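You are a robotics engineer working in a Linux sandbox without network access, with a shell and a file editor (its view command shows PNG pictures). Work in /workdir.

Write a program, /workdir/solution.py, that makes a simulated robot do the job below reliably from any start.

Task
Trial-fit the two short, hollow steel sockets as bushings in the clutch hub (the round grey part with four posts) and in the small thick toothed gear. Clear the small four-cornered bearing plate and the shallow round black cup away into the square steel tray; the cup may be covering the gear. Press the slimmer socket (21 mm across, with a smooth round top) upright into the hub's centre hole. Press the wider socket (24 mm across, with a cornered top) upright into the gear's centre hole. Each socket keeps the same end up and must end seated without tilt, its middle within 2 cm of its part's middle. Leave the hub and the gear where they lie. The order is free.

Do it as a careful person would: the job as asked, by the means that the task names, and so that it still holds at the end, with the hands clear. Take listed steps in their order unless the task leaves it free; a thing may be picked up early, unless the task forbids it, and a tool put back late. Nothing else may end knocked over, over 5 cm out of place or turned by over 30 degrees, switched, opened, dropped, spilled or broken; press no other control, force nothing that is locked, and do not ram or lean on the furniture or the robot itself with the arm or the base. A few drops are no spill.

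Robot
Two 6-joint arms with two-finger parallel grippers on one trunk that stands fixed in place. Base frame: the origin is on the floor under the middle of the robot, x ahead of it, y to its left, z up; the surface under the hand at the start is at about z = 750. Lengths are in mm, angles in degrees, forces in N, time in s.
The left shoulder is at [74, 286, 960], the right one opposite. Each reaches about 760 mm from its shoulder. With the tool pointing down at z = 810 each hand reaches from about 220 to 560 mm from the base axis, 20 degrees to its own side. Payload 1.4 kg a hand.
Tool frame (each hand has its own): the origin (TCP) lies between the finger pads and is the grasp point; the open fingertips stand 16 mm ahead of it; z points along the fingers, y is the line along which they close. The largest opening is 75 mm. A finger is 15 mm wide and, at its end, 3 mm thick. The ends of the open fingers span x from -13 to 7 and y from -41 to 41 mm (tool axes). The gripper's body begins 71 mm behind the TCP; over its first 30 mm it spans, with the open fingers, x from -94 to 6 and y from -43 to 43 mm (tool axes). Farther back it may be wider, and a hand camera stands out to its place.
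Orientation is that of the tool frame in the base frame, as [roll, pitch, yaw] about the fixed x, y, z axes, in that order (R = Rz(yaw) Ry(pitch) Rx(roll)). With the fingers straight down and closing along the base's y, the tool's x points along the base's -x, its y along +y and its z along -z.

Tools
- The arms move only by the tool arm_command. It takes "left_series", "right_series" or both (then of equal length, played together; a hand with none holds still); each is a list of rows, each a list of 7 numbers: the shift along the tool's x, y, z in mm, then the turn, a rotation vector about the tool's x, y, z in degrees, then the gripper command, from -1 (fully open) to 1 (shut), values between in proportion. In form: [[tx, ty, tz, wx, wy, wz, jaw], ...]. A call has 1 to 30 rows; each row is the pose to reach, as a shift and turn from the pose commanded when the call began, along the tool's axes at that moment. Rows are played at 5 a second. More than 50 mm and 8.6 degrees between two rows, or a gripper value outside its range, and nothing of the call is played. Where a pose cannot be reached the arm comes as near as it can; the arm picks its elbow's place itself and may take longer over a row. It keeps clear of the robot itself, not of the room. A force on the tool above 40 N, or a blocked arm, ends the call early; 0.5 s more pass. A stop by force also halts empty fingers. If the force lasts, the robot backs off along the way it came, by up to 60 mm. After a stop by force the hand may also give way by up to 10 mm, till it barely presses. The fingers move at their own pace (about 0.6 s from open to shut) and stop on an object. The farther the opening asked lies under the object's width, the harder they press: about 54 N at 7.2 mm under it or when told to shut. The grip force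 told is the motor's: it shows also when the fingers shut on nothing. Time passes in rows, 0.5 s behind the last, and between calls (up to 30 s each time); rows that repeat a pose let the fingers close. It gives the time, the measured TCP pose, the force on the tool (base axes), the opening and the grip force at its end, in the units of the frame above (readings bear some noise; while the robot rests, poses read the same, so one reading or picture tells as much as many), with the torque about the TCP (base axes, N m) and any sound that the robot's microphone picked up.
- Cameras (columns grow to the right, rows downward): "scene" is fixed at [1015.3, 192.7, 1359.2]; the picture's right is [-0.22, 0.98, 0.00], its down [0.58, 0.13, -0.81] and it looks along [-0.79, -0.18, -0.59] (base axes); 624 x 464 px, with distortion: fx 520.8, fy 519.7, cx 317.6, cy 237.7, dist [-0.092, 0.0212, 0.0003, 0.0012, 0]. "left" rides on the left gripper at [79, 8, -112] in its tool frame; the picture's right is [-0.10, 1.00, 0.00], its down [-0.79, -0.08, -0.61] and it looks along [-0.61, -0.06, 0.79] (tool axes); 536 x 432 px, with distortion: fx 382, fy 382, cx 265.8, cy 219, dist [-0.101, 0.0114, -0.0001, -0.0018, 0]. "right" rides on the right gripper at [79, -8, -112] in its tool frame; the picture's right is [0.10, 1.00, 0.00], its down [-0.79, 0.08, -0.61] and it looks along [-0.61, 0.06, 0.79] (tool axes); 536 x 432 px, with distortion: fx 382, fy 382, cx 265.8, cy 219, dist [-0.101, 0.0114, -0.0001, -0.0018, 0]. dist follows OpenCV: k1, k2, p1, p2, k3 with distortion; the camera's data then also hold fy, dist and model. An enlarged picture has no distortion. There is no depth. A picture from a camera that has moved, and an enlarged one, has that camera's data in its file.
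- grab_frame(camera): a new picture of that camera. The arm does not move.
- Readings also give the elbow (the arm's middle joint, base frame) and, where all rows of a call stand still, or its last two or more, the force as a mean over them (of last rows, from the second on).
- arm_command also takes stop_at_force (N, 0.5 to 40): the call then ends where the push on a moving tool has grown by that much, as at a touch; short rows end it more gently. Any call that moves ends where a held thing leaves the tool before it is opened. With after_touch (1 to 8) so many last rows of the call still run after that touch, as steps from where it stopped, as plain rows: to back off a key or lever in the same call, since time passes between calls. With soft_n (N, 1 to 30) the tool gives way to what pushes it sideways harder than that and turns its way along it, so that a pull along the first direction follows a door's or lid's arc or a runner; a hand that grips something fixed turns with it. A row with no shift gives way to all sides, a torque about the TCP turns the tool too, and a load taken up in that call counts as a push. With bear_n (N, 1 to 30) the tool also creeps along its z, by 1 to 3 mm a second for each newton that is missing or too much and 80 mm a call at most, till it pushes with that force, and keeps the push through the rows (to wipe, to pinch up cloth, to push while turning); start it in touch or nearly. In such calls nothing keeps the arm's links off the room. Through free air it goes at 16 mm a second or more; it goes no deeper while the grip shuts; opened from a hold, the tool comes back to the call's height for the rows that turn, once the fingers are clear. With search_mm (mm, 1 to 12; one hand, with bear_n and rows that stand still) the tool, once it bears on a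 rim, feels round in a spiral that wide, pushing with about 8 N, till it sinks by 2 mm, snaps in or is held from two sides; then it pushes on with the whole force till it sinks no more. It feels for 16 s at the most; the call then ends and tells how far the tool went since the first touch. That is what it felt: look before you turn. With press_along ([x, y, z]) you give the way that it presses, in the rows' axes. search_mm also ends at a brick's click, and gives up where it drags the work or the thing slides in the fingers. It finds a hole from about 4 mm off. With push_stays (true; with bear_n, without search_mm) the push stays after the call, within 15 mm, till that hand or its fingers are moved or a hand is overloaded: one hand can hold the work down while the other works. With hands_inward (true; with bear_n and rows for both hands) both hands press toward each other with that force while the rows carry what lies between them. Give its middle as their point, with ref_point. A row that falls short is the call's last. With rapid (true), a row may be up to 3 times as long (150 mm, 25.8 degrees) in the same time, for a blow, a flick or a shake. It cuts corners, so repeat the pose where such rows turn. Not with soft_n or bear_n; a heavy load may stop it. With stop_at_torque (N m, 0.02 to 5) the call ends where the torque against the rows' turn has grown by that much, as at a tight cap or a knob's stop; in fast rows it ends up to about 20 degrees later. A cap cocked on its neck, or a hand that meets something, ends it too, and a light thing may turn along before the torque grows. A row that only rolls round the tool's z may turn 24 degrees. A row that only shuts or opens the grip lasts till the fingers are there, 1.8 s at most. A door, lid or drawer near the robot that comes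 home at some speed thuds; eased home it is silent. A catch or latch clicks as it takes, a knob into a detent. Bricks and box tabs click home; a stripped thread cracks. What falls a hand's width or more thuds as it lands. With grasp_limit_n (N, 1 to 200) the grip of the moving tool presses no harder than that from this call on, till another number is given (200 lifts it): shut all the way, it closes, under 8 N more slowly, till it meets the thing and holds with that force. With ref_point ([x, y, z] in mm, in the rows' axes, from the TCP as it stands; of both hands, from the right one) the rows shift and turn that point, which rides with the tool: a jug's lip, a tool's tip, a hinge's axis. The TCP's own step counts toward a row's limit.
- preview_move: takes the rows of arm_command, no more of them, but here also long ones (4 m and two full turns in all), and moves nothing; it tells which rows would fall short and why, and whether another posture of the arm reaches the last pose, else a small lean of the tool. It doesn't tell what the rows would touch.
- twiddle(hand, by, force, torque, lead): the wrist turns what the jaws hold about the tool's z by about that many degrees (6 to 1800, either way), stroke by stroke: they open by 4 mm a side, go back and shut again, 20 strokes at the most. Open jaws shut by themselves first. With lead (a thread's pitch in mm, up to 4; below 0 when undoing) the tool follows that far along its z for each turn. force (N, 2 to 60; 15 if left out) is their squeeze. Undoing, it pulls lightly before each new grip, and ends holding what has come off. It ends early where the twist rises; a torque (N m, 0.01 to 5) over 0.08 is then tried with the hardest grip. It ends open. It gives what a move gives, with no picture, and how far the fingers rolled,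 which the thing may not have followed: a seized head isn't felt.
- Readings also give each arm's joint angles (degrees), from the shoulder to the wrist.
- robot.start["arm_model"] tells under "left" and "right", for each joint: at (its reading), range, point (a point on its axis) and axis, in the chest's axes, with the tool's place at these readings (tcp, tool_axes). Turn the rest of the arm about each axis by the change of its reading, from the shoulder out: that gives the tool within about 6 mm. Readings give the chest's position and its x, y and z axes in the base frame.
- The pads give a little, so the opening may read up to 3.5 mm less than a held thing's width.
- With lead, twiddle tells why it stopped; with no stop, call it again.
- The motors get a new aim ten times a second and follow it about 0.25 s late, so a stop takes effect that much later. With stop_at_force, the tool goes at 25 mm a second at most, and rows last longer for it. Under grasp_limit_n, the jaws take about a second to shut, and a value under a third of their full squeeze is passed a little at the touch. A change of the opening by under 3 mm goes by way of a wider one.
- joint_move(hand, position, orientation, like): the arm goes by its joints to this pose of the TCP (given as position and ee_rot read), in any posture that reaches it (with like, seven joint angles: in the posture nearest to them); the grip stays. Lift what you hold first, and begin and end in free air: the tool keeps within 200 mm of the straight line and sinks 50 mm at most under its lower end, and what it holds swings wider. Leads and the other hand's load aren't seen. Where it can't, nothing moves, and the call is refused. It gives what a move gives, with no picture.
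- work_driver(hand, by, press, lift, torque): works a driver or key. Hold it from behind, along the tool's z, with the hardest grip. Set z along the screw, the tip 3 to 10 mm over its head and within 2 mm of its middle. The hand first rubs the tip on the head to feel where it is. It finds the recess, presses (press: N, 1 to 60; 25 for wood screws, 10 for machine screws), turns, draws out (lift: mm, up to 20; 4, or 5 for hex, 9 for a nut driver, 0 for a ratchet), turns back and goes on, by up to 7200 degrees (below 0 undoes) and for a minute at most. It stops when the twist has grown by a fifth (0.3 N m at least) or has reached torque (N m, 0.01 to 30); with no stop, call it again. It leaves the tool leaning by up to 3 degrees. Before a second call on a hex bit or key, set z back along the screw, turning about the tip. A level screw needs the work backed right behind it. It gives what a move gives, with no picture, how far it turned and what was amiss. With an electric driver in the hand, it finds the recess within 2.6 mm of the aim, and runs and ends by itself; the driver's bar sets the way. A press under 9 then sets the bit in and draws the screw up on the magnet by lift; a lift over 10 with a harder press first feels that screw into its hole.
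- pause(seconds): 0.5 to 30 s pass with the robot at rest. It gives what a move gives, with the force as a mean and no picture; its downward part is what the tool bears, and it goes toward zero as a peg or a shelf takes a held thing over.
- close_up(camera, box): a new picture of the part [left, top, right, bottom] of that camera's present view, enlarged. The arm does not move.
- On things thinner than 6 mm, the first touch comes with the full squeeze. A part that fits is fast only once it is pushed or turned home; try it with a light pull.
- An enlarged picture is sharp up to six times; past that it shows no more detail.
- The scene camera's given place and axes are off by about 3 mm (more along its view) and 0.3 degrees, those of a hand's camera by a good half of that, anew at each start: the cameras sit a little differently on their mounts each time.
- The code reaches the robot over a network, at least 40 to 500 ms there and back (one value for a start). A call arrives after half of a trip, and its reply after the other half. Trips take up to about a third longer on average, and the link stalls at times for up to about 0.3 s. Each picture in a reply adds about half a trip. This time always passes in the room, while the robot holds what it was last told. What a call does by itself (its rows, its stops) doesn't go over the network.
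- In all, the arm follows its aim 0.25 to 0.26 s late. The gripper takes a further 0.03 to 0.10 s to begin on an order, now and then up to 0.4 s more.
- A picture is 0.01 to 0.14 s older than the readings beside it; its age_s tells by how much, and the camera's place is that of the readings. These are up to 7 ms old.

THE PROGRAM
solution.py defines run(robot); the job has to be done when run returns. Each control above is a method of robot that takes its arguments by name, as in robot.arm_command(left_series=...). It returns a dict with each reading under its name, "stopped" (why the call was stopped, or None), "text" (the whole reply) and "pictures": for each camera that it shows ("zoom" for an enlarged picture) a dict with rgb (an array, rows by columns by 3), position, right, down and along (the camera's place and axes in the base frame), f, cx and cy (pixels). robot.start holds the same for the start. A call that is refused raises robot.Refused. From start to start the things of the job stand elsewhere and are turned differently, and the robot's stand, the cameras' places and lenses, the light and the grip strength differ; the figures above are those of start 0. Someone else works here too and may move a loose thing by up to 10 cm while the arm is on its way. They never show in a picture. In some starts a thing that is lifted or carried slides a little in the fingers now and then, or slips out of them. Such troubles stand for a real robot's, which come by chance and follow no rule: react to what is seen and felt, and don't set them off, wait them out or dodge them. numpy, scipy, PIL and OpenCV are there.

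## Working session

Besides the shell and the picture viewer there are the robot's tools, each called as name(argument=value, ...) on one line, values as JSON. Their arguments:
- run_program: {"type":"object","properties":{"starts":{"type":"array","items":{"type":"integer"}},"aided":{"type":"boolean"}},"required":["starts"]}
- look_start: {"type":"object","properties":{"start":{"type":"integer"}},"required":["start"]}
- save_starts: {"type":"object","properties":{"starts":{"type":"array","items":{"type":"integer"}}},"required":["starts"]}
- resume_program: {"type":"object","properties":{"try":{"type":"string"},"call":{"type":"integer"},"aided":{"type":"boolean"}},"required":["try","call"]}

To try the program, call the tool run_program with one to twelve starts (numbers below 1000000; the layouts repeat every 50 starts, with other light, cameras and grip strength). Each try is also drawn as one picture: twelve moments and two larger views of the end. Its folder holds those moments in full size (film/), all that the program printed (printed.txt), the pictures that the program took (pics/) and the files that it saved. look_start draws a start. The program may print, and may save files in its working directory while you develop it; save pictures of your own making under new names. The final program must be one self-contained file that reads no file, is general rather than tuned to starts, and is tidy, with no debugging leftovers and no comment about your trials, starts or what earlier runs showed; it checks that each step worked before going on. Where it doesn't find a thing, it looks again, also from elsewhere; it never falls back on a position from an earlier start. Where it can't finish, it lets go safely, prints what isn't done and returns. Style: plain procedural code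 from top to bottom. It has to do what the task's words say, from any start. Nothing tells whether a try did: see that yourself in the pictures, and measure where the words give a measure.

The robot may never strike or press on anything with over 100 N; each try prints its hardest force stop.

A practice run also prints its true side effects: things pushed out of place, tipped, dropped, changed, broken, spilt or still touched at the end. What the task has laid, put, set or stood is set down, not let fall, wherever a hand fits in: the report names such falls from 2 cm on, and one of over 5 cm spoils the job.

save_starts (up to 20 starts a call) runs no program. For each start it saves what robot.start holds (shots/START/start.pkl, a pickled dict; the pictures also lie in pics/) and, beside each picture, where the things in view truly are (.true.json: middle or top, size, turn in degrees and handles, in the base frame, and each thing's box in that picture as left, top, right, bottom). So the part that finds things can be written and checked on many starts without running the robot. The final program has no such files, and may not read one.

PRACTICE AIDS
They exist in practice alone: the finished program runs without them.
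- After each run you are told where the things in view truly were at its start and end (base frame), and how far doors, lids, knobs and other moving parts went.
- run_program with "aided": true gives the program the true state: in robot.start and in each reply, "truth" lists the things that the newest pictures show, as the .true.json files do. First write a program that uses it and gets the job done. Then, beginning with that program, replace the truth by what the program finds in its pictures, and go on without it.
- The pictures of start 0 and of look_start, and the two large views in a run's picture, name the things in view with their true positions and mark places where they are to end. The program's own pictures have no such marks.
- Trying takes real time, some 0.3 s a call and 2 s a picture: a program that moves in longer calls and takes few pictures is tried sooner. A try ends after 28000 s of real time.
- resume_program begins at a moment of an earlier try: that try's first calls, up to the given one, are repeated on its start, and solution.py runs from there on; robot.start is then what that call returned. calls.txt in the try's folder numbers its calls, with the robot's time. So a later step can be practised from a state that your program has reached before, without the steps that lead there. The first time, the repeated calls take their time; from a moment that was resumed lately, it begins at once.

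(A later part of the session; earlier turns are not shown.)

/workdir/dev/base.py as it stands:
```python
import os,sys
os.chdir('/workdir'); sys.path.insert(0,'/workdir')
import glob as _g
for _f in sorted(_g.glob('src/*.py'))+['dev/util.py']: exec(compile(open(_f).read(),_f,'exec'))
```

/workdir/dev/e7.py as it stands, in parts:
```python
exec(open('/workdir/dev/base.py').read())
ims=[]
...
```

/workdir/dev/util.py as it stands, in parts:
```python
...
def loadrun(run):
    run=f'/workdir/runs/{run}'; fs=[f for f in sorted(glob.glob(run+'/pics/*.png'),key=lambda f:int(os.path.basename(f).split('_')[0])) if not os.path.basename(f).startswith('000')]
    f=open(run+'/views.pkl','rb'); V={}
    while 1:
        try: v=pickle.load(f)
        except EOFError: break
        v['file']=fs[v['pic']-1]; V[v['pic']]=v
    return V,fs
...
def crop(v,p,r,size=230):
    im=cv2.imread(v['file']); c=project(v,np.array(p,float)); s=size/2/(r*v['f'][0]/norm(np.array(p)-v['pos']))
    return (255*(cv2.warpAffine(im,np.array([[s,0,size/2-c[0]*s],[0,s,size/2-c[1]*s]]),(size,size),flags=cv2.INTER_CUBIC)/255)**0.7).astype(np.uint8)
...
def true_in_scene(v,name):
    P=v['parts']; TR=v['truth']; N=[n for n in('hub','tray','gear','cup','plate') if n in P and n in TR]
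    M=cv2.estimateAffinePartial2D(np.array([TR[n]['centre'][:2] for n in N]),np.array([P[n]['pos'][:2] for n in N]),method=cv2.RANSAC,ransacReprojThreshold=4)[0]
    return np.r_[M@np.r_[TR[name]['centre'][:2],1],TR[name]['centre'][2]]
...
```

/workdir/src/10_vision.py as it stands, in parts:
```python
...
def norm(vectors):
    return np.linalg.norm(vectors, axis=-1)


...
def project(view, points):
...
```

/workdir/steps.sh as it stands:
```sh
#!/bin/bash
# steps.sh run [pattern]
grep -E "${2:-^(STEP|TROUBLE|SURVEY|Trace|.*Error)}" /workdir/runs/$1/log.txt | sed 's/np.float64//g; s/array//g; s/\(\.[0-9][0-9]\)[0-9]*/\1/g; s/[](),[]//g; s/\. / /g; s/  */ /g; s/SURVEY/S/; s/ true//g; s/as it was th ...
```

run_program(starts=[2,3,7,11,14,18,21,28], aided=true)

```text
start 2: the program ran to its end; ended at 1556 s after 849 calls; force stops 0; side effects: socket tipped; drive gear was pushed out of place; picture: runs/034_start2/film.png
truly, at the start (base frame, mm): clutch lifter plate middle [533.0, 164.0, 756.0], turned -109.0 degrees; steel soaking tray middle [355.0, 326.0, 770.0], turned 89.0 degrees; socket middle [266.0, 194.0, 764.0], turned 87.0 degrees; clutch hub middle [342.0, 61.0, 766.0], turned 88.0 degrees; oil spinner cup middle [360.0, -60.0, 772.0], turned -90.0 degrees; socket middle [283.0, -181.0, 764.0], turned 68.0 degrees; primary drive gear middle [360.0, -60.0, 757.0], turned -90.0 degrees; low round stool middle [566.0, 403.0, 833.0], turned -90.0 degrees; small nut middle [604.0, 243.0, 752.0], turned -80.0 degrees; used clutch spring middle [588.0, -57.0, 762.0], turned -123.0 degrees; wire brush middle [265.0, -420.0, 770.0], turned 88.0 degrees; used clutch spring middle [598.0, -41.0, 762.0], turned -123.0 degrees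; used clutch spring middle [608.0, -25.0, 762.0], turned -123.0 degrees; socket extension bar middle [644.0, 102.0, 763.0], turned -90.0 degrees; used clutch spring middle [640.0, -27.0, 770.0], turned -90.0 degrees; blue plastic scraper middle [374.0, -394.0, 761.0], turned 85.0 degrees
truly, at the end (base frame, mm): clutch lifter plate middle [560.0, 239.0, 756.0], turned -108.0 degrees; steel soaking tray middle [355.0, 326.0, 770.0], turned 89.0 degrees; socket middle [259.0, 118.0, 759.0], turned 145.0 degrees; clutch hub middle [342.0, 61.0, 766.0], turned 88.0 degrees; oil spinner cup middle [326.0, 164.0, 757.0], turned 46.0 degrees; socket middle [283.0, -181.0, 764.0], turned 68.0 degrees; primary drive gear middle [363.0, 323.0, 761.0], turned 14.0 degrees; oily grey rag middle [290.0, -700.0, 758.0], its own corners [[351.0, -623.0, 751.0], [385.0, -712.0, 751.0], [261.0, -806.0, 751.0], [201.0, -689.0, 749.0]], 72% lying open; wire brush middle [265.0, -420.0, 770.0], turned 88.0 degrees; blue plastic scraper middle [374.0, -394.0, 761.0], turned 85.0 degrees; long cover bolt middle [285.0, -890.0, 758.0], turned 166.0 degrees; long cover bolt middle [271.0, -890.0, 758.0], turned -7.0 degrees; long cover bolt middle [306.0, -890.0, 758.0], turned 166.0 degrees; long cover bolt middle [292.0, -890.0, 758.0], turned -14.0 degrees; long cover bolt middle [326.0, -890.0, 758.0], turned 166.0 degrees; steel bolt dish middle [320.0, -890.0, 766.0], turned -90.0 degrees
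Not done: plate, wide, slim
real 2448 s, cpu 574, calls 849, pics 609

start 3: the program ran to its end; ended at 3546 s after 1657 calls; force stops 1, the hardest at 40 N; side effects: drive gear was pushed out of place; picture: runs/034_start3/film.png
truly, at the start (base frame, mm): clutch lifter plate middle [689.0, 47.0, 756.0], turned 177.0 degrees; steel soaking tray middle [445.0, 259.0, 770.0], turned -119.0 degrees; socket middle [403.0, 10.0, 764.0], turned -79.0 degrees; clutch hub middle [509.0, 3.0, 766.0], turned -73.0 degrees; oil spinner cup middle [510.0, -110.0, 772.0], turned -90.0 degrees; socket middle [419.0, -241.0, 764.0], turned -135.0 degrees; primary drive gear middle [510.0, -110.0, 757.0], turned -90.0 degrees; wire brush middle [415.0, -470.0, 770.0], turned 88.0 degrees; blue plastic scraper middle [524.0, -444.0, 761.0], turned 85.0 degrees
truly, at the end (base frame, mm): clutch lifter plate middle [633.0, 102.0, 756.0], turned 179.0 degrees; steel soaking tray middle [445.0, 259.0, 770.0], turned -119.0 degrees; socket middle [488.0, -114.0, 764.0], turned -109.0 degrees; clutch hub middle [509.0, 1.0, 766.0], turned -72.0 degrees; oil spinner cup middle [532.0, 111.0, 757.0], turned -160.0 degrees; socket middle [419.0, -241.0, 764.0], turned -135.0 degrees; primary drive gear middle [410.0, 277.0, 761.0], turned -35.0 degrees; wire brush middle [415.0, -470.0, 770.0], turned 88.0 degrees; oily grey rag middle [440.0, -750.0, 758.0], its own corners [[501.0, -673.0, 751.0], [535.0, -762.0, 751.0], [411.0, -856.0, 751.0], [351.0, -739.0, 749.0]], 72% lying open
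Not done: plate, wide
real 5109 s, cpu 1823, calls 1657, pics 1292

start 7: the program ran to its end; ended at 1301 s after 624 calls; force stops 0; side effects: drive gear was pushed out of place; picture: runs/034_start7/film.png
truly, at the start (base frame, mm): clutch lifter plate middle [637.0, 196.0, 756.0], turned -93.0 degrees; steel soaking tray middle [499.0, 249.0, 770.0], turned -90.0 degrees; socket middle [349.0, 199.0, 764.0], turned -142.0 degrees; clutch hub middle [560.0, 80.0, 766.0], turned -90.0 degrees; oil spinner cup middle [460.0, -60.0, 772.0], turned -90.0 degrees; socket middle [538.0, -130.0, 764.0], turned -48.0 degrees; primary drive gear middle [460.0, -60.0, 757.0], turned -90.0 degrees; wire brush middle [365.0, -420.0, 770.0], turned 88.0 degrees; low round stool middle [666.0, 403.0, 833.0], turned -90.0 degrees; small nut middle [704.0, 243.0, 752.0], turned -80.0 degrees
truly, at the end (base frame, mm): clutch lifter plate middle [646.0, 196.0, 756.0], turned -81.0 degrees; steel soaking tray middle [500.0, 250.0, 770.0], turned -90.0 degrees; socket middle [402.0, 98.0, 764.0], turned -25.0 degrees; clutch hub middle [560.0, 80.0, 766.0], turned -90.0 degrees; oil spinner cup middle [533.0, 251.0, 761.0], turned 2.0 degrees; socket middle [439.0, -36.0, 764.0], turned -15.0 degrees; primary drive gear middle [462.0, 203.0, 761.0], turned -61.0 degrees; wire brush middle [365.0, -420.0, 770.0], turned 88.0 degrees; oily grey rag middle [390.0, -700.0, 758.0], its own corners [[451.0, -623.0, 751.0], [485.0, -712.0, 751.0], [361.0, -806.0, 751.0], [301.0, -689.0, 749.0]], 72% lying open; blue plastic scraper middle [474.0, -394.0, 761.0], turned 85.0 degrees
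Not done: plate
real 1945 s, cpu 391, calls 624, pics 425

start 11: the program ran to its end; ended at 938 s after 556 calls; force stops 0; side effects: drive gear was pushed out of place; picture: runs/034_start11/film.png
truly, at the start (base frame, mm): clutch lifter plate middle [650.0, 69.0, 756.0], turned -90.0 degrees; steel soaking tray middle [421.0, 309.0, 770.0], turned -147.0 degrees; socket middle [400.0, -66.0, 764.0], turned -111.0 degrees; clutch hub middle [433.0, 96.0, 766.0], turned -169.0 degrees; oil spinner cup middle [460.0, -60.0, 772.0], turned -90.0 degrees; socket middle [536.0, -199.0, 764.0], turned -123.0 degrees; primary drive gear middle [460.0, -60.0, 757.0], turned -90.0 degrees; wire brush middle [365.0, -420.0, 770.0], turned 88.0 degrees
truly, at the end (base frame, mm): clutch lifter plate middle [407.0, 260.0, 760.0], turned -48.0 degrees; steel soaking tray middle [421.0, 309.0, 770.0], turned -148.0 degrees; socket middle [400.0, -26.0, 764.0], turned -92.0 degrees; clutch hub middle [433.0, 96.0, 766.0], turned -168.0 degrees; oil spinner cup middle [421.0, 187.0, 776.0], turned -118.0 degrees; socket middle [536.0, -199.0, 764.0], turned -123.0 degrees; primary drive gear middle [454.0, 328.0, 761.0], turned -32.0 degrees; wire brush middle [365.0, -420.0, 770.0], turned 88.0 degrees; oily grey rag middle [390.0, -700.0, 758.0], its own corners [[451.0, -623.0, 751.0], [485.0, -712.0, 751.0], [361.0, -806.0, 751.0], [301.0, -689.0, 749.0]], 72% lying open; blue plastic scraper middle [474.0, -394.0, 761.0], turned 85.0 degrees
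Not done: wide
real 1663 s, cpu 380, calls 556, pics 409

start 14: the program ran to its end; ended at 3146 s after 1444 calls; force stops 1, the hardest at 40 N; side effects: clutch spring was pushed out of place; drive gear was pushed out of place; picture: runs/034_start14/film.png
truly, at the start (base frame, mm): clutch lifter plate middle [600.0, -31.0, 756.0], turned -90.0 degrees; steel soaking tray middle [375.0, 146.0, 770.0], turned -1.0 degrees; socket middle [359.0, -37.0, 764.0], turned -141.0 degrees; clutch hub middle [510.0, -20.0, 766.0], turned -90.0 degrees; oil spinner cup middle [410.0, -160.0, 772.0], turned -90.0 degrees; socket middle [383.0, -333.0, 764.0], turned 105.0 degrees; primary drive gear middle [410.0, -160.0, 757.0], turned -90.0 degrees; wire brush middle [315.0, -520.0, 770.0], turned 88.0 degrees; used clutch spring middle [638.0, -157.0, 762.0], turned -123.0 degrees; used clutch spring middle [648.0, -141.0, 762.0], turned -123.0 degrees; low round stool middle [616.0, 303.0, 833.0], turned -90.0 degrees; blue plastic scraper middle [424.0, -494.0, 761.0], turned 85.0 degrees; used clutch spring middle [658.0, -125.0, 762.0], turned -123.0 degrees; used clutch spring middle [690.0, -127.0, 770.0], turned -90.0 degrees; black side panel middle [703.0, -199.0, 762.0], turned -90.0 degrees; clutch flange bolt middle [717.0, -216.0, 757.0], turned 75.0 degrees
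truly, at the end (base frame, mm): clutch lifter plate middle [476.0, 111.0, 775.0], turned -62.0 degrees; steel soaking tray middle [375.0, 146.0, 770.0], turned -1.0 degrees; socket middle [430.0, -188.0, 764.0], turned -74.0 degrees; clutch hub middle [474.0, -108.0, 766.0], turned -91.0 degrees; oil spinner cup middle [387.0, 7.0, 757.0], turned 34.0 degrees; socket middle [383.0, -333.0, 764.0], turned 105.0 degrees; primary drive gear middle [370.0, 103.0, 761.0], turned -56.0 degrees; wire brush middle [315.0, -520.0, 770.0], turned 88.0 degrees; blue plastic scraper middle [424.0, -494.0, 761.0], turned 85.0 degrees; oily grey rag middle [340.0, -800.0, 758.0], its own corners [[401.0, -723.0, 751.0], [435.0, -812.0, 751.0], [311.0, -906.0, 751.0], [251.0, -789.0, 749.0]], 72% lying open
Not done: plate, wide
real 4337 s, cpu 1301, calls 1444, pics 1135

start 18: the program ran to its end; ended at 1361 s after 815 calls; force stops 0; side effects: none; picture: runs/034_start18/film.png
truly, at the start (base frame, mm): clutch lifter plate middle [650.0, 69.0, 756.0], turned -90.0 degrees; steel soaking tray middle [384.0, 276.0, 770.0], turned 15.0 degrees; socket middle [428.0, 29.0, 764.0], turned 17.0 degrees; clutch hub middle [535.0, 94.0, 766.0], turned -85.0 degrees; oil spinner cup middle [460.0, -60.0, 772.0], turned -90.0 degrees; socket middle [448.0, -252.0, 764.0], turned 127.0 degrees; primary drive gear middle [460.0, -60.0, 757.0], turned -90.0 degrees; wire brush middle [365.0, -420.0, 770.0], turned 88.0 degrees
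truly, at the end (base frame, mm): clutch lifter plate middle [616.0, 1.0, 756.0], turned -90.0 degrees; steel soaking tray middle [384.0, 276.0, 770.0], turned 15.0 degrees; clutch hub middle [535.0, 94.0, 766.0], turned -85.0 degrees; oil spinner cup middle [443.0, 33.0, 771.0], turned 125.0 degrees; socket middle [448.0, -252.0, 764.0], turned 127.0 degrees; primary drive gear middle [460.0, -60.0, 757.0], turned -90.0 degrees; wire brush middle [365.0, -420.0, 770.0], turned 88.0 degrees; oily grey rag middle [390.0, -700.0, 758.0], its own corners [[451.0, -623.0, 751.0], [485.0, -712.0, 751.0], [361.0, -806.0, 751.0], [301.0, -689.0, 749.0]], 72% lying open
Not done: cup, plate, wide, slim
real 2303 s, cpu 571, calls 815, pics 610

start 21: the program ran to its end; ended at 1577 s after 877 calls; force stops 0; side effects: none; picture: runs/034_start21/film.png
truly, at the start (base frame, mm): clutch lifter plate middle [650.0, -31.0, 756.0], turned -90.0 degrees; steel soaking tray middle [378.0, 212.0, 770.0], turned 5.0 degrees; socket middle [399.0, -18.0, 764.0], turned -122.0 degrees; clutch hub middle [560.0, -20.0, 766.0], turned -90.0 degrees; oil spinner cup middle [460.0, -160.0, 772.0], turned -90.0 degrees; socket middle [398.0, -323.0, 764.0], turned -70.0 degrees; primary drive gear middle [460.0, -160.0, 757.0], turned -90.0 degrees; wire brush middle [365.0, -520.0, 770.0], turned 88.0 degrees; blue plastic scraper middle [474.0, -494.0, 761.0], turned 85.0 degrees; used clutch spring middle [688.0, -157.0, 762.0], turned -123.0 degrees; used clutch spring middle [698.0, -141.0, 762.0], turned -123.0 degrees; used clutch spring middle [708.0, -125.0, 762.0], turned -123.0 degrees
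truly, at the end (base frame, mm): clutch lifter plate middle [650.0, -31.0, 756.0], turned -90.0 degrees; steel soaking tray middle [378.0, 212.0, 770.0], turned 5.0 degrees; socket middle [441.0, -69.0, 764.0], turned -98.0 degrees; clutch hub middle [560.0, -20.0, 766.0], turned -90.0 degrees; oil spinner cup middle [413.0, 216.0, 761.0], turned 16.0 degrees; socket middle [437.0, -278.0, 764.0], turned -86.0 degrees; primary drive gear middle [460.0, -160.0, 757.0], turned -90.0 degrees; wire brush middle [365.0, -521.0, 770.0], turned 88.0 degrees; oily grey rag middle [390.0, -800.0, 758.0], its own corners [[451.0, -723.0, 751.0], [485.0, -812.0, 751.0], [361.0, -906.0, 751.0], [301.0, -789.0, 749.0]], 72% lying open; blue plastic scraper middle [474.0, -494.0, 761.0], turned 85.0 degrees
Not done: plate
real 2493 s, cpu 545, calls 877, pics 600

start 28: the program ran to its end; ended at 1388 s after 680 calls; force stops 0; side effects: none; picture: runs/034_start28/film.png
truly, at the start (base frame, mm): clutch lifter plate middle [650.0, 19.0, 756.0], turned -90.0 degrees; steel soaking tray middle [417.0, 263.0, 770.0], turned 122.0 degrees; socket middle [428.0, 82.0, 764.0], turned 139.0 degrees; clutch hub middle [560.0, 30.0, 766.0], turned -90.0 degrees; oil spinner cup middle [460.0, -110.0, 772.0], turned -90.0 degrees; socket middle [432.0, -171.0, 764.0], turned 139.0 degrees; primary drive gear middle [460.0, -110.0, 757.0], turned -90.0 degrees; wire brush middle [365.0, -470.0, 770.0], turned 88.0 degrees; used clutch spring middle [688.0, -107.0, 762.0], turned -123.0 degrees; used clutch spring middle [698.0, -91.0, 762.0], turned -123.0 degrees; used clutch spring middle [708.0, -75.0, 762.0], turned -123.0 degrees; blue plastic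 scraper middle [474.0, -444.0, 761.0], turned 85.0 degrees
truly, at the end (base frame, mm): clutch lifter plate middle [651.0, 15.0, 756.0], turned -97.0 degrees; steel soaking tray middle [417.0, 263.0, 770.0], turned 122.0 degrees; socket middle [448.0, -44.0, 764.0], turned 144.0 degrees; clutch hub middle [560.0, 30.0, 766.0], turned -90.0 degrees; oil spinner cup middle [445.0, 283.0, 761.0], turned -16.0 degrees; socket middle [438.0, -223.0, 764.0], turned 101.0 degrees; primary drive gear middle [460.0, -110.0, 757.0], turned -90.0 degrees; wire brush middle [365.0, -470.0, 770.0], turned 88.0 degrees; oily grey rag middle [390.0, -750.0, 758.0], its own corners [[451.0, -673.0, 751.0], [485.0, -762.0, 751.0], [361.0, -856.0, 751.0], [301.0, -739.0, 749.0]], 72% lying open; blue plastic scraper middle [474.0, -444.0, 761.0], turned 85.0 degrees
Not done: plate
real 1998 s, cpu 394, calls 680, pics 456
```

```bash
cd /workdir; ./steps.sh 034_start7 "^(STEP|TROUBLE|  search (cup|gear|plate)|  sighted (cup|plate)|  plan plate|  drag)" | head -9 | cut -c1-900; ./steps.sh 034_start21 | cut -c1-400
```

```text
 search cup 456.4 -59.4 758 0 0 0.85; search gear 633.2 192.6 750 0 0 0.55; search plate 633.8 193.6 750 0 0 0.96;
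* cup; sighted cup 456.3 -60 764.9 0 -0.2 0 0 0 0.81 yaw 0.0; sighted cup 456.4 -60.1 764.9 0.1 -0.2 0 0 0 0.85 yaw 0.0;TROUBLE test drop; search cup 461.2 -55.6 745 -25.7 -9.8 0.78; search gear 633.2 192.6 750 0 0 0.55; search plate 633.8 193.6 750 0 0 1.06;
* cup; sighted cup 456.2 -58 751.5 -4.1 -1 -25.4 3.4 -3.5 0.69 yaw -0.2; sighted cup 456.7 -58 751.5 0.5 -0 0 3.4 -3.5 0.7 yaw -0.2; sighted cup 456.4 -57.6 751.5 -0.3 0.4 0 3.4 -3.5 0.69 yaw -0.2;TROUBLE test drop; search cup 462.3 149.1 763.5 -0.3 -44.4 0.92; search gear 459.4 203.6 750 0 0 0.94; search plate 633.8 193.6 750 0 0 1.06;
* cup; sighted cup 462.5 147 770 0.3 -0.5 0 -0.3 -44.4 0.82 yaw -0.0; sighted cup 462.2 147 770 -0.3 0 0 -0.3 -44.4 0.8 yaw -0.0; search cup 530.1 247.4 758 0 0 0.99; search gear 459.4 203.6 750 0 0 1.04; search plate 633.8 193.6 750 0 0 1.06;
* plate; plan plate 0.56 'left' -10.5 27; plan plate 0.53 'left' -10.5 27; sighted plate 633.9 193.7 750 0.1 0 0 0 0 0.68 yaw 39.1; sighted plate 634 193.3 750 0.1 -0.4 0 0 0 0.59 yaw 39.4;TROUBLE test drop; search cup 530.1 247.4 758 0 0 1.0; search gear 459.4 203.6 750 0 0 1.04; search plate 637.8 194.3 750 0 0 0.96;
* plate; plan plate 0.57 'left' -10.4 30; sighted plate 607.4 195.5 753.1 -30.4 1.3 3.1 41.7 -0.2 0.79 yaw 58.4; plan plate inf None; drag inf left 15 -90 0 70 0.;TROUBLE the plate is out of reach; search cup 530.1 247.4 758 0 0 1.0; search gear 459.4 203.6 750 0 0 1.04; search plate 637.8 194.3 750 0 0 0.96;
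* plate; plan plate 0.57 'left' -10.4 30; sighted plate 638.1 194.2 750 0.3 -0.1 0 0 0 0.68 yaw 52.1; sighted plate 638.8 193.8 750 0.7 -0.4 0 0 0 0.53 yaw 52.3;TROUBLE test drop; search cup 530.1 247.4 758 0 0 1.0; search gear 459.4 203.6 750 0 0 1.04; search plate 637.7 194.3 750 0 0 0.96;
* plate; plan plate 0.57 'left' -10.4 30; sighted plate 615.9 191.6 745.3 -21.8 -2.7 -4.7 40.9 -0.2 0.77 yaw 11.6; plan plate inf None; drag inf left 15 -90 0 70 0.;TROUBLE the plate is out of reach; search cup 530.1 247.4 758 0 0 0.99; search gear 459.4 203.6 750 0 0 1.04; search plate 638.6 194.8 746.6 -1.2 2.7 1.04;
* plate; plan plate 0.47 'left' -10.5 27; sighted plate 635.8 195.1 752 -1.7 2 0 0 0 0.7 yaw 50.9; sighted plate 635.3 194.8 752 -0.5 -0.4 0 0 0 0.61 yaw 48.7;TROUBLE the fingers have missed the plate; search cup 530.1 247.4 758 0 0 1.0; search gear 459.4 203.6 750 0 0 1.04; search plate 642.7 193.8 750 0 0 1.06;
S w 398 -323 764 t0 seen 398 -325 750 0 | s 399 -18 764 t0 seen 400 -20 750 0;S cup 460 -160 772 0 seen 461 -163 772 0;S plate 650 -31 756 0 seen 652 -34 756 0;
* cup;TROUBLE test drop;S w 398 -323 764 t0 seen 398 -325 750 0 | s 393 -32 764 t0 seen 562 -22 761 0;S cup 400 -9 774 45 seen 402 -11 773 46;S plate 650 -31 756 0 seen 652 -34 756 0;
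* cup;TROUBLE test drop;S w 398 -323 764 t0 seen 398 -325 750 0 | s 368 -50 759 t90 seen 370 -52 750 90;S cup 392 -110 757 0 seen 393 -113 757 0;S plate 650 -31 756 0 seen 652 -34 756 0;
* cup;S w 398 -323 764 t0 seen 398 -325 750 0 | s 368 -50 759 t90 seen 373 -54 750 90;S plate 650 -31 756 0 seen 652 -34 756 0;
* plate;TROUBLE the plate is not there;S w 398 -323 764 t0 seen 398 -325 750 0 | s 368 -50 759 t90 seen 373 -54 750 90;S plate 650 -31 756 0 seen 652 -34 756 0;
* plate;TROUBLE the plate is not there;S w 398 -323 764 t0 seen 398 -325 750 0 | s 368 -50 759 t90 seen 373 -54 750 90;S plate 650 -31 756 0 seen 652 -34 756 0;
* plate;TROUBLE the plate is not there;S w 398 -323 764 t0 seen 398 -325 750 0 | s 368 -50 759 t90 seen 373 -54 750 90;S plate 650 -31 756 0 seen 652 -34 756 0;
* plate;TROUBLE the plate is not there;S w 398 -323 764 t0 seen 398 -325 750 0 | s 368 -50 759 t90 seen 373 -54 750 90;S plate 650 -31 756 0 seen 652 -34 756 0;
* plate;TROUBLE the plate is not there;S w 398 -323 764 t0 seen 398 -325 750 0 | s 368 -50 759 t90 seen 373 -54 750 90;S plate 650 -31 756 0 seen 652 -34 756 0;
* plate;TROUBLE the plate is not there;S w 398 -323 764 t0 seen 398 -325 750 0 | s 368 -50 759 t90 seen 373 -54 750 90;S plate 650 -31 756 0 seen 652 -34 756 0;
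* wide;TROUBLE test drop;S w 383 -237 764 t180 seen 370 -52 750 90 | s 368 -50 759 t90 seen 385 -238 750 0;S plate 650 -31 756 0 seen 652 -34 756 0;
* wide;S w 383 -237 764 t180 seen 384 -238 750 180 | s 397 -140 764 t0 seen 398 -142 750 0;S plate 650 -31 756 0 seen 652 -34 756 0;
* wide;TROUBLE the wide socket is not ;S w 383 -237 764 t180 seen 398 -142 750 0 | s 397 -140 764 t0 seen 384 -239 750 180;S plate 650 -31 756 0 seen 652 -34 756 0;
* wide;TROUBLE the wide socket is not ;S w 383 -237 764 t180 seen 461 -162 757 0 | s 397 -140 764 t0 seen 398 -142 750 0;S plate 650 -31 756 0 seen 652 -34 756 0;
* wide;TROUBLE the wide socket does not stand in the gear;S w 383 -237 764 t180 seen 300 -103 749 80 | s 397 -140 764 t0 seen 398 -142 750 0;S plate 650 -31 756 0 seen 652 -34 756 0;
* wide;TROUBLE the wide socket is not ;S w 383 -237 764 t180 seen 466 -569 750 0 | s 397 -140 764 t0 seen 398 -142 750 0;S plate 650 -31 756 0 seen 652 -34 756 0;
* slim;TROUBLE test drop;S w 383 -237 764 t180 seen 383 -121 750 90 | s 382 -119 759 t90 seen 384 -239 750 180;S plate 650 -31 756 0 seen 652 -34 756 0;
* slim;S w 424 -249 760 t90 seen 384 -121 750 90 | s 382 -119 759 t90 seen 427 -250 750 90;S plate 650 -31 756 0 seen 652 -34 756 0;
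* slim;S w 437 -278 764 t0 seen 438 -280 750 0 | s 382 -119 759 t90 seen 382 -121 750 80;S plate 650 -31 756 0 seen 652 -34 756 0;
* slim;S w 437 -278 764 t0 seen 438 -280 750 0 | s 441 -69 764 t0 seen 443 -71 750 0;S plate 650 -31 756 0 seen 652 -34 756 0;
```

```bash
cd /workdir && grep -h "  sighted plate" runs/034_start21/log.txt | head -3; for s in 2 3 7 11 14 18 21 28; do echo == $s; grep -h "^SURVEY \(cup\|plate\)" runs/034_start$s/log.txt | sed 's/array//g; s/[](),[]//g; s/\. / /g; s/  */ /g; s/SURVEY//' | awk '{k=$1 int($2/5) int($3/5) $4 $5; if(!(k in S)){S[k]=1; printf "%s;",$0}}' | cut -c1-520; echo; done; ./steps.sh 034_start18 "^(STEP|TROUBLE|  plan cup|  sighted cup)" | head -6 | cut -c1-300; grep -h -B3 "passed its limit" runs/034_start{3,14}/log.txt | cut -c1-140
```

```text
  sighted plate [694.9  22.2 755. ] [42.6 56.3  5. ] [18.4  8.7] 0.77 yaw 80.5
  sighted plate [695.4  22.2 755. ] [0.5 0.1 0. ] [18.4  8.6] 0.27 yaw 80.4
  sighted plate [732.8  37.2 741.4] [80.6 71.4 -8.6] [16.8  7.2] 0.83 yaw 71.7
== 2
 cup 360 -60 772 0 seen 361 -60 772 0; plate 533 164 756 0 seen 534 163 756 0; cup 326 164 757 180 seen 365 -58 774 5; plate 560 239 756 0 seen 561 238 756 0;

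== 3
 cup 510 -110 772 0 seen 513 -118 772 0; plate 689 47 756 0 seen 694 40 756 0; cup 532 111 757 180 seen 515 -112 774 8; plate 680 50 756 0 seen 685 42 756 0; plate 633 102 756 0 seen 639 95 756 0;

== 7
 cup 460 -60 772 0 seen 456 -60 772 0; plate 637 196 756 0 seen 634 194 756 0; cup 463 148 777 60 seen 457 -58 783 29; cup 465 143 775 51 seen 462 142 774 51; plate 641 196 756 0 seen 638 194 756 0; plate 646 196 756 0 seen 643 194 756 0;

== 11
 cup 460 -60 772 0 seen 460 -61 772 0; plate 650 69 756 0 seen 649 68 756 0; cup 428 167 761 7 seen 427 166 757 0; cup 423 189 776 57 seen 464 -58 773 5; cup 421 187 776 56 seen 460 323 775 15; plate 619 86 756 0 seen 618 85 756 0; plate 615 92 756 0 seen 615 91 756 0;

== 14
 cup 410 -160 772 0 seen 413 -165 772 0; plate 600 -31 756 0 seen 602 -34 756 0; cup 383 13 757 0 seen 385 9 757 0; cup 387 7 757 180 seen 405 -160 777 15; plate 476 111 775 56 seen 777 -99 770 29;

== 18
 cup 460 -60 772 0 seen 458 -56 772 0; plate 650 69 756 0 seen 649 74 756 0; cup 443 33 771 147 seen 607 95 773 44; plate 616 1 756 0 seen 615 5 756 0;

== 21
 cup 460 -160 772 0 seen 461 -163 772 0; plate 650 -31 756 0 seen 652 -34 756 0; cup 400 -9 774 45 seen 402 -11 773 46; cup 392 -110 757 0 seen 393 -113 757 0;

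== 28
 cup 460 -110 772 0 seen 463 -111 772 0; plate 650 19 756 0 seen 653 17 756 0; cup 460 -108 772 0 seen 463 -109 772 0; cup 455 -45 757 0 seen 458 -46 757 0;


* cup; plan cup 0.37 'left' -41.8 21; sighted cup 458.8 -56.3 764.9 0.5 -0.1 0 0 0 0.85 yaw 0.0; sighted cup 458.9 -56.4 764.9 0.1 -0.1 0 0 0 0.89 yaw 0.0;TROUBLE test drop;
* cup; plan cup inf None;TROUBLE no hand reaches both the cup and the tray;
* cup; plan cup inf None;TROUBLE no hand reaches both the cup and the tray;
* cup; plan cup inf None;TROUBLE no hand reaches both the cup and the tray;
* cup; plan cup inf None;TROUBLE no hand reaches both the cup and the tray;
    #1382 t2933 r 12 [444.7, -84.5, 772.4] F [-3.1, 5.6, 24.5] gap 16.7 49.9   
      TRUE slim [454.0, -84.0, 760.0] -158.0 81 [745.0, 775.0]
    #1383 t2935 r 5 [447.1, -84.0, 774.9] F [-0.5, 5.4, 20.0] gap 16.7 50.1   
    #1384 t2936 r 3 [443.8, -87.5, 765.2] F [-1.4, 0.3, 1.0] gap 31.9 0.1  EXTRA {'stopped': 'stopped in row 1 (right hand): the force on th
      TRUE slim [455.0, -84.0, 759.0] -164.0 90 [745.0, 772.0]
TROUBLE the right arm was stopped: stopped in row 1 (right hand): the force on the tool passed its limit at 40 N (the readings are from afte
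--
    #1323 t2877 r 11 [432.7, -190.4, 780.2] F [-2.7, -0.4, 17.1] gap 19.4 52.9   
      TRUE slim [428.0, -185.0, 765.0] -74.0 13 [748.0, 782.0]
    #1324 t2879 r 6 [432.4, -189.8, 781.2] F [5.2, -1.1, 13.3] gap 19.4 53.2   
    #1325 t2880 r 3 [429.9, -193.5, 772.4] F [-3.2, -0.3, 0.5] gap 33.3 0.0  EXTRA {'stopped': 'stopped in row 1 (right hand): the force on 
      TRUE slim [430.0, -188.0, 764.0] -74.0 0 [750.0, 778.0]
TROUBLE the right arm was stopped: stopped in row 1 (right hand): the force on the tool passed its limit at 40 N (the readings are from afte
```

```bash
cd /workdir && grep -h -B22 "passed its limit" runs/034_start14/log.txt | head -22 | sed 's/  */ /g' | cut -c1-120;  grep -h -B16 "passed its limit" runs/034_start3/log.txt | head -14 | sed 's/  */ /g' | cut -c1-120; cat > dev/e5.py <<'E'
exec(open('/workdir/dev/base.py').read())
ims=[]
for s,n,r in [(2,'cup',45),(3,'cup',45),(14,'cup',45),(18,'cup',45),(11,'cup',45),(14,'plate',50)]:
    V,fs=loadrun(f'034_start{s}'); vs=list(V.values()); end=vs[-1]['truth'][n]['centre']
    ref=[v for v in vs if len(v['parts'])>3][0]; p=true_in_scene(dict(ref,truth=dict(ref['truth'],x={'centre':end})),'x'); col=[]
    vs=[v for v in vs if n in v['truth'] and norm(np.subtract(v['truth'][n]['centre'],end))<3]
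    for scene in (True,False):
        C=[v for v in vs if ('scene' in v['tag'])==scene and (abs(project(v,p)-[268,216])<170).all() and (not scene or 'mosaic' in v['tag'])]
        col.append(crop(max(C,key=lambda v:v['f'][0]/norm(v['pos']-p)),p,r,330) if C else np.zeros((330,330,3),np.uint8))
    ims+=col
cv2.imwrite('v/t.png',np.vstack([np.hstack(ims[i:i+4]) for i in (0,4,8)]))
E
python dev/e5.py
```

```text
 TRUE slim [430.0, -186.0, 765.0] -74.0 15 [748.0, 782.0]
 #1310 t2855 r 5 [433.5, -189.9, 783.3] F [-1.7, -0.4, 5.5] gap 19.4 53.7 
 TRUE slim [430.0, -186.0, 765.0] -74.0 14 [748.0, 782.0]
 look pic 1027 r 96 tool [ 437.1 -194.3 782.9] [-43.7 27.5 0.3] shift [ 3.6 -4.4 -0.4] [ 0.2 -0.9 -1.3]
 #1312 t2858 r 5 [433.3, -189.6, 783.2] F [1.2, -1.3, 4.8] gap 19.4 53.0 
 #1313 t2860 r 5 [433.5, -189.5, 783.2] F [9.6, -0.6, 5.4] gap 19.4 52.7 
 TRUE slim [430.0, -186.0, 765.0] -74.0 15 [748.0, 782.0]
 #1314 t2861 r 5 [433.3, -190.3, 782.7] F [-3.9, -0.4, 8.3] gap 19.4 52.8 
 look pic 1028 r 93 tool [ 436.4 -194. 783. ] [-43.7 27.3 0.2] shift [ 3.1 -3.7 0.3] [ 0.3 -0.8 -1.4]
 #1316 t2864 r 5 [433.2, -189.9, 782.4] F [1.9, -0.5, 9.0] gap 19.4 53.0 
 TRUE slim [429.0, -186.0, 765.0] -74.0 15 [748.0, 782.0]
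 #1317 t2866 r 5 [433.2, -190.8, 781.8] F [-2.1, 0.5, 10.6] gap 19.4 53.4 
 TRUE slim [429.0, -186.0, 765.0] -74.0 14 [748.0, 782.0]
 look pic 1029 r 92 tool [ 435.9 -194. 782.9] [-43.7 27.4 0.1] shift [ 2.7 -3.2 1.1] [ 0.3 -0.7 -1.3]
 #1319 t2869 r 5 [433.0, -190.4, 781.5] F [1.1, 0.0, 9.8] gap 19.4 53.0 
 #1320 t2871 r 5 [432.9, -190.6, 781.4] F [-2.1, -0.5, 10.9] gap 19.4 52.7 
 #1321 t2873 r 5 [432.9, -190.9, 781.3] F [2.7, 0.6, 12.5] gap 19.4 53.1 
 TRUE slim [428.0, -186.0, 765.0] -74.0 14 [748.0, 782.0]
 look pic 1030 r 93 tool [ 435.3 -194. 782.8] [-43.6 27.6 0.1] shift [ 2.4 -3.1 1.5] [ 0.4 -0.6 -1.3]
 #1323 t2877 r 11 [432.7, -190.4, 780.2] F [-2.7, -0.4, 17.1] gap 19.4 52.9 
 TRUE slim [428.0, -185.0, 765.0] -74.0 13 [748.0, 782.0]
 #1324 t2879 r 6 [432.4, -189.8, 781.2] F [5.2, -1.1, 13.3] gap 19.4 53.2 
 look pic 1067 r 68 tool [454. -91. 788.2] [106.4 0.6 -1.1] shift [ 9.7 -5.5 4.2] [-0. 3.5 -6.3]
 #1375 t2922 r 6 [444.9, -84.5, 782.4] F [-3.5, -0.6, 13.9] gap 16.7 50.0 
 TRUE slim [452.0, -85.0, 763.0] -149.0 64 [745.0, 781.0]
 #1376 t2923 r 6 [444.8, -81.1, 777.8] F [-4.0, 2.4, 15.6] gap 16.7 50.4 
 TRUE slim [452.0, -83.0, 761.0] -155.0 76 [745.0, 777.0]
 #1377 t2925 r 5 [445.3, -80.9, 775.6] F [0.4, 3.6, 16.3] gap 16.7 50.3 
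 TRUE slim [453.0, -82.0, 760.0] -158.0 80 [745.0, 775.0]
 look pic 1068 r 62 tool [455. -86.1 781.1] [106.6 -0.2 -1.3] shift [ 9.7 -5.2 5.5] [ 0. 3.4 -6.3]
 #1379 t2927 r 5 [445.4, -82.0, 775.3] F [-4.7, 1.8, 17.8] gap 16.7 49.9 
 TRUE slim [453.0, -83.0, 760.0] -157.0 80 [745.0, 775.0]
 #1380 t2929 r 5 [446.0, -82.4, 775.1] F [-2.9, 4.0, 19.3] gap 16.7 50.0 
 TRUE slim [453.0, -83.0, 760.0] -158.0 80 [745.0, 775.0]
 look pic 1069 r 65 tool [455.8 -87. 780.9] [106.7 -0.3 -1.1] shift [ 9.8 -4.6 5.8] [ 0.1 3.4 -6.3]
 #1382 t2933 r 12 [444.7, -84.5, 772.4] F [-3.1, 5.6, 24.5] gap 16.7 49.9 
```

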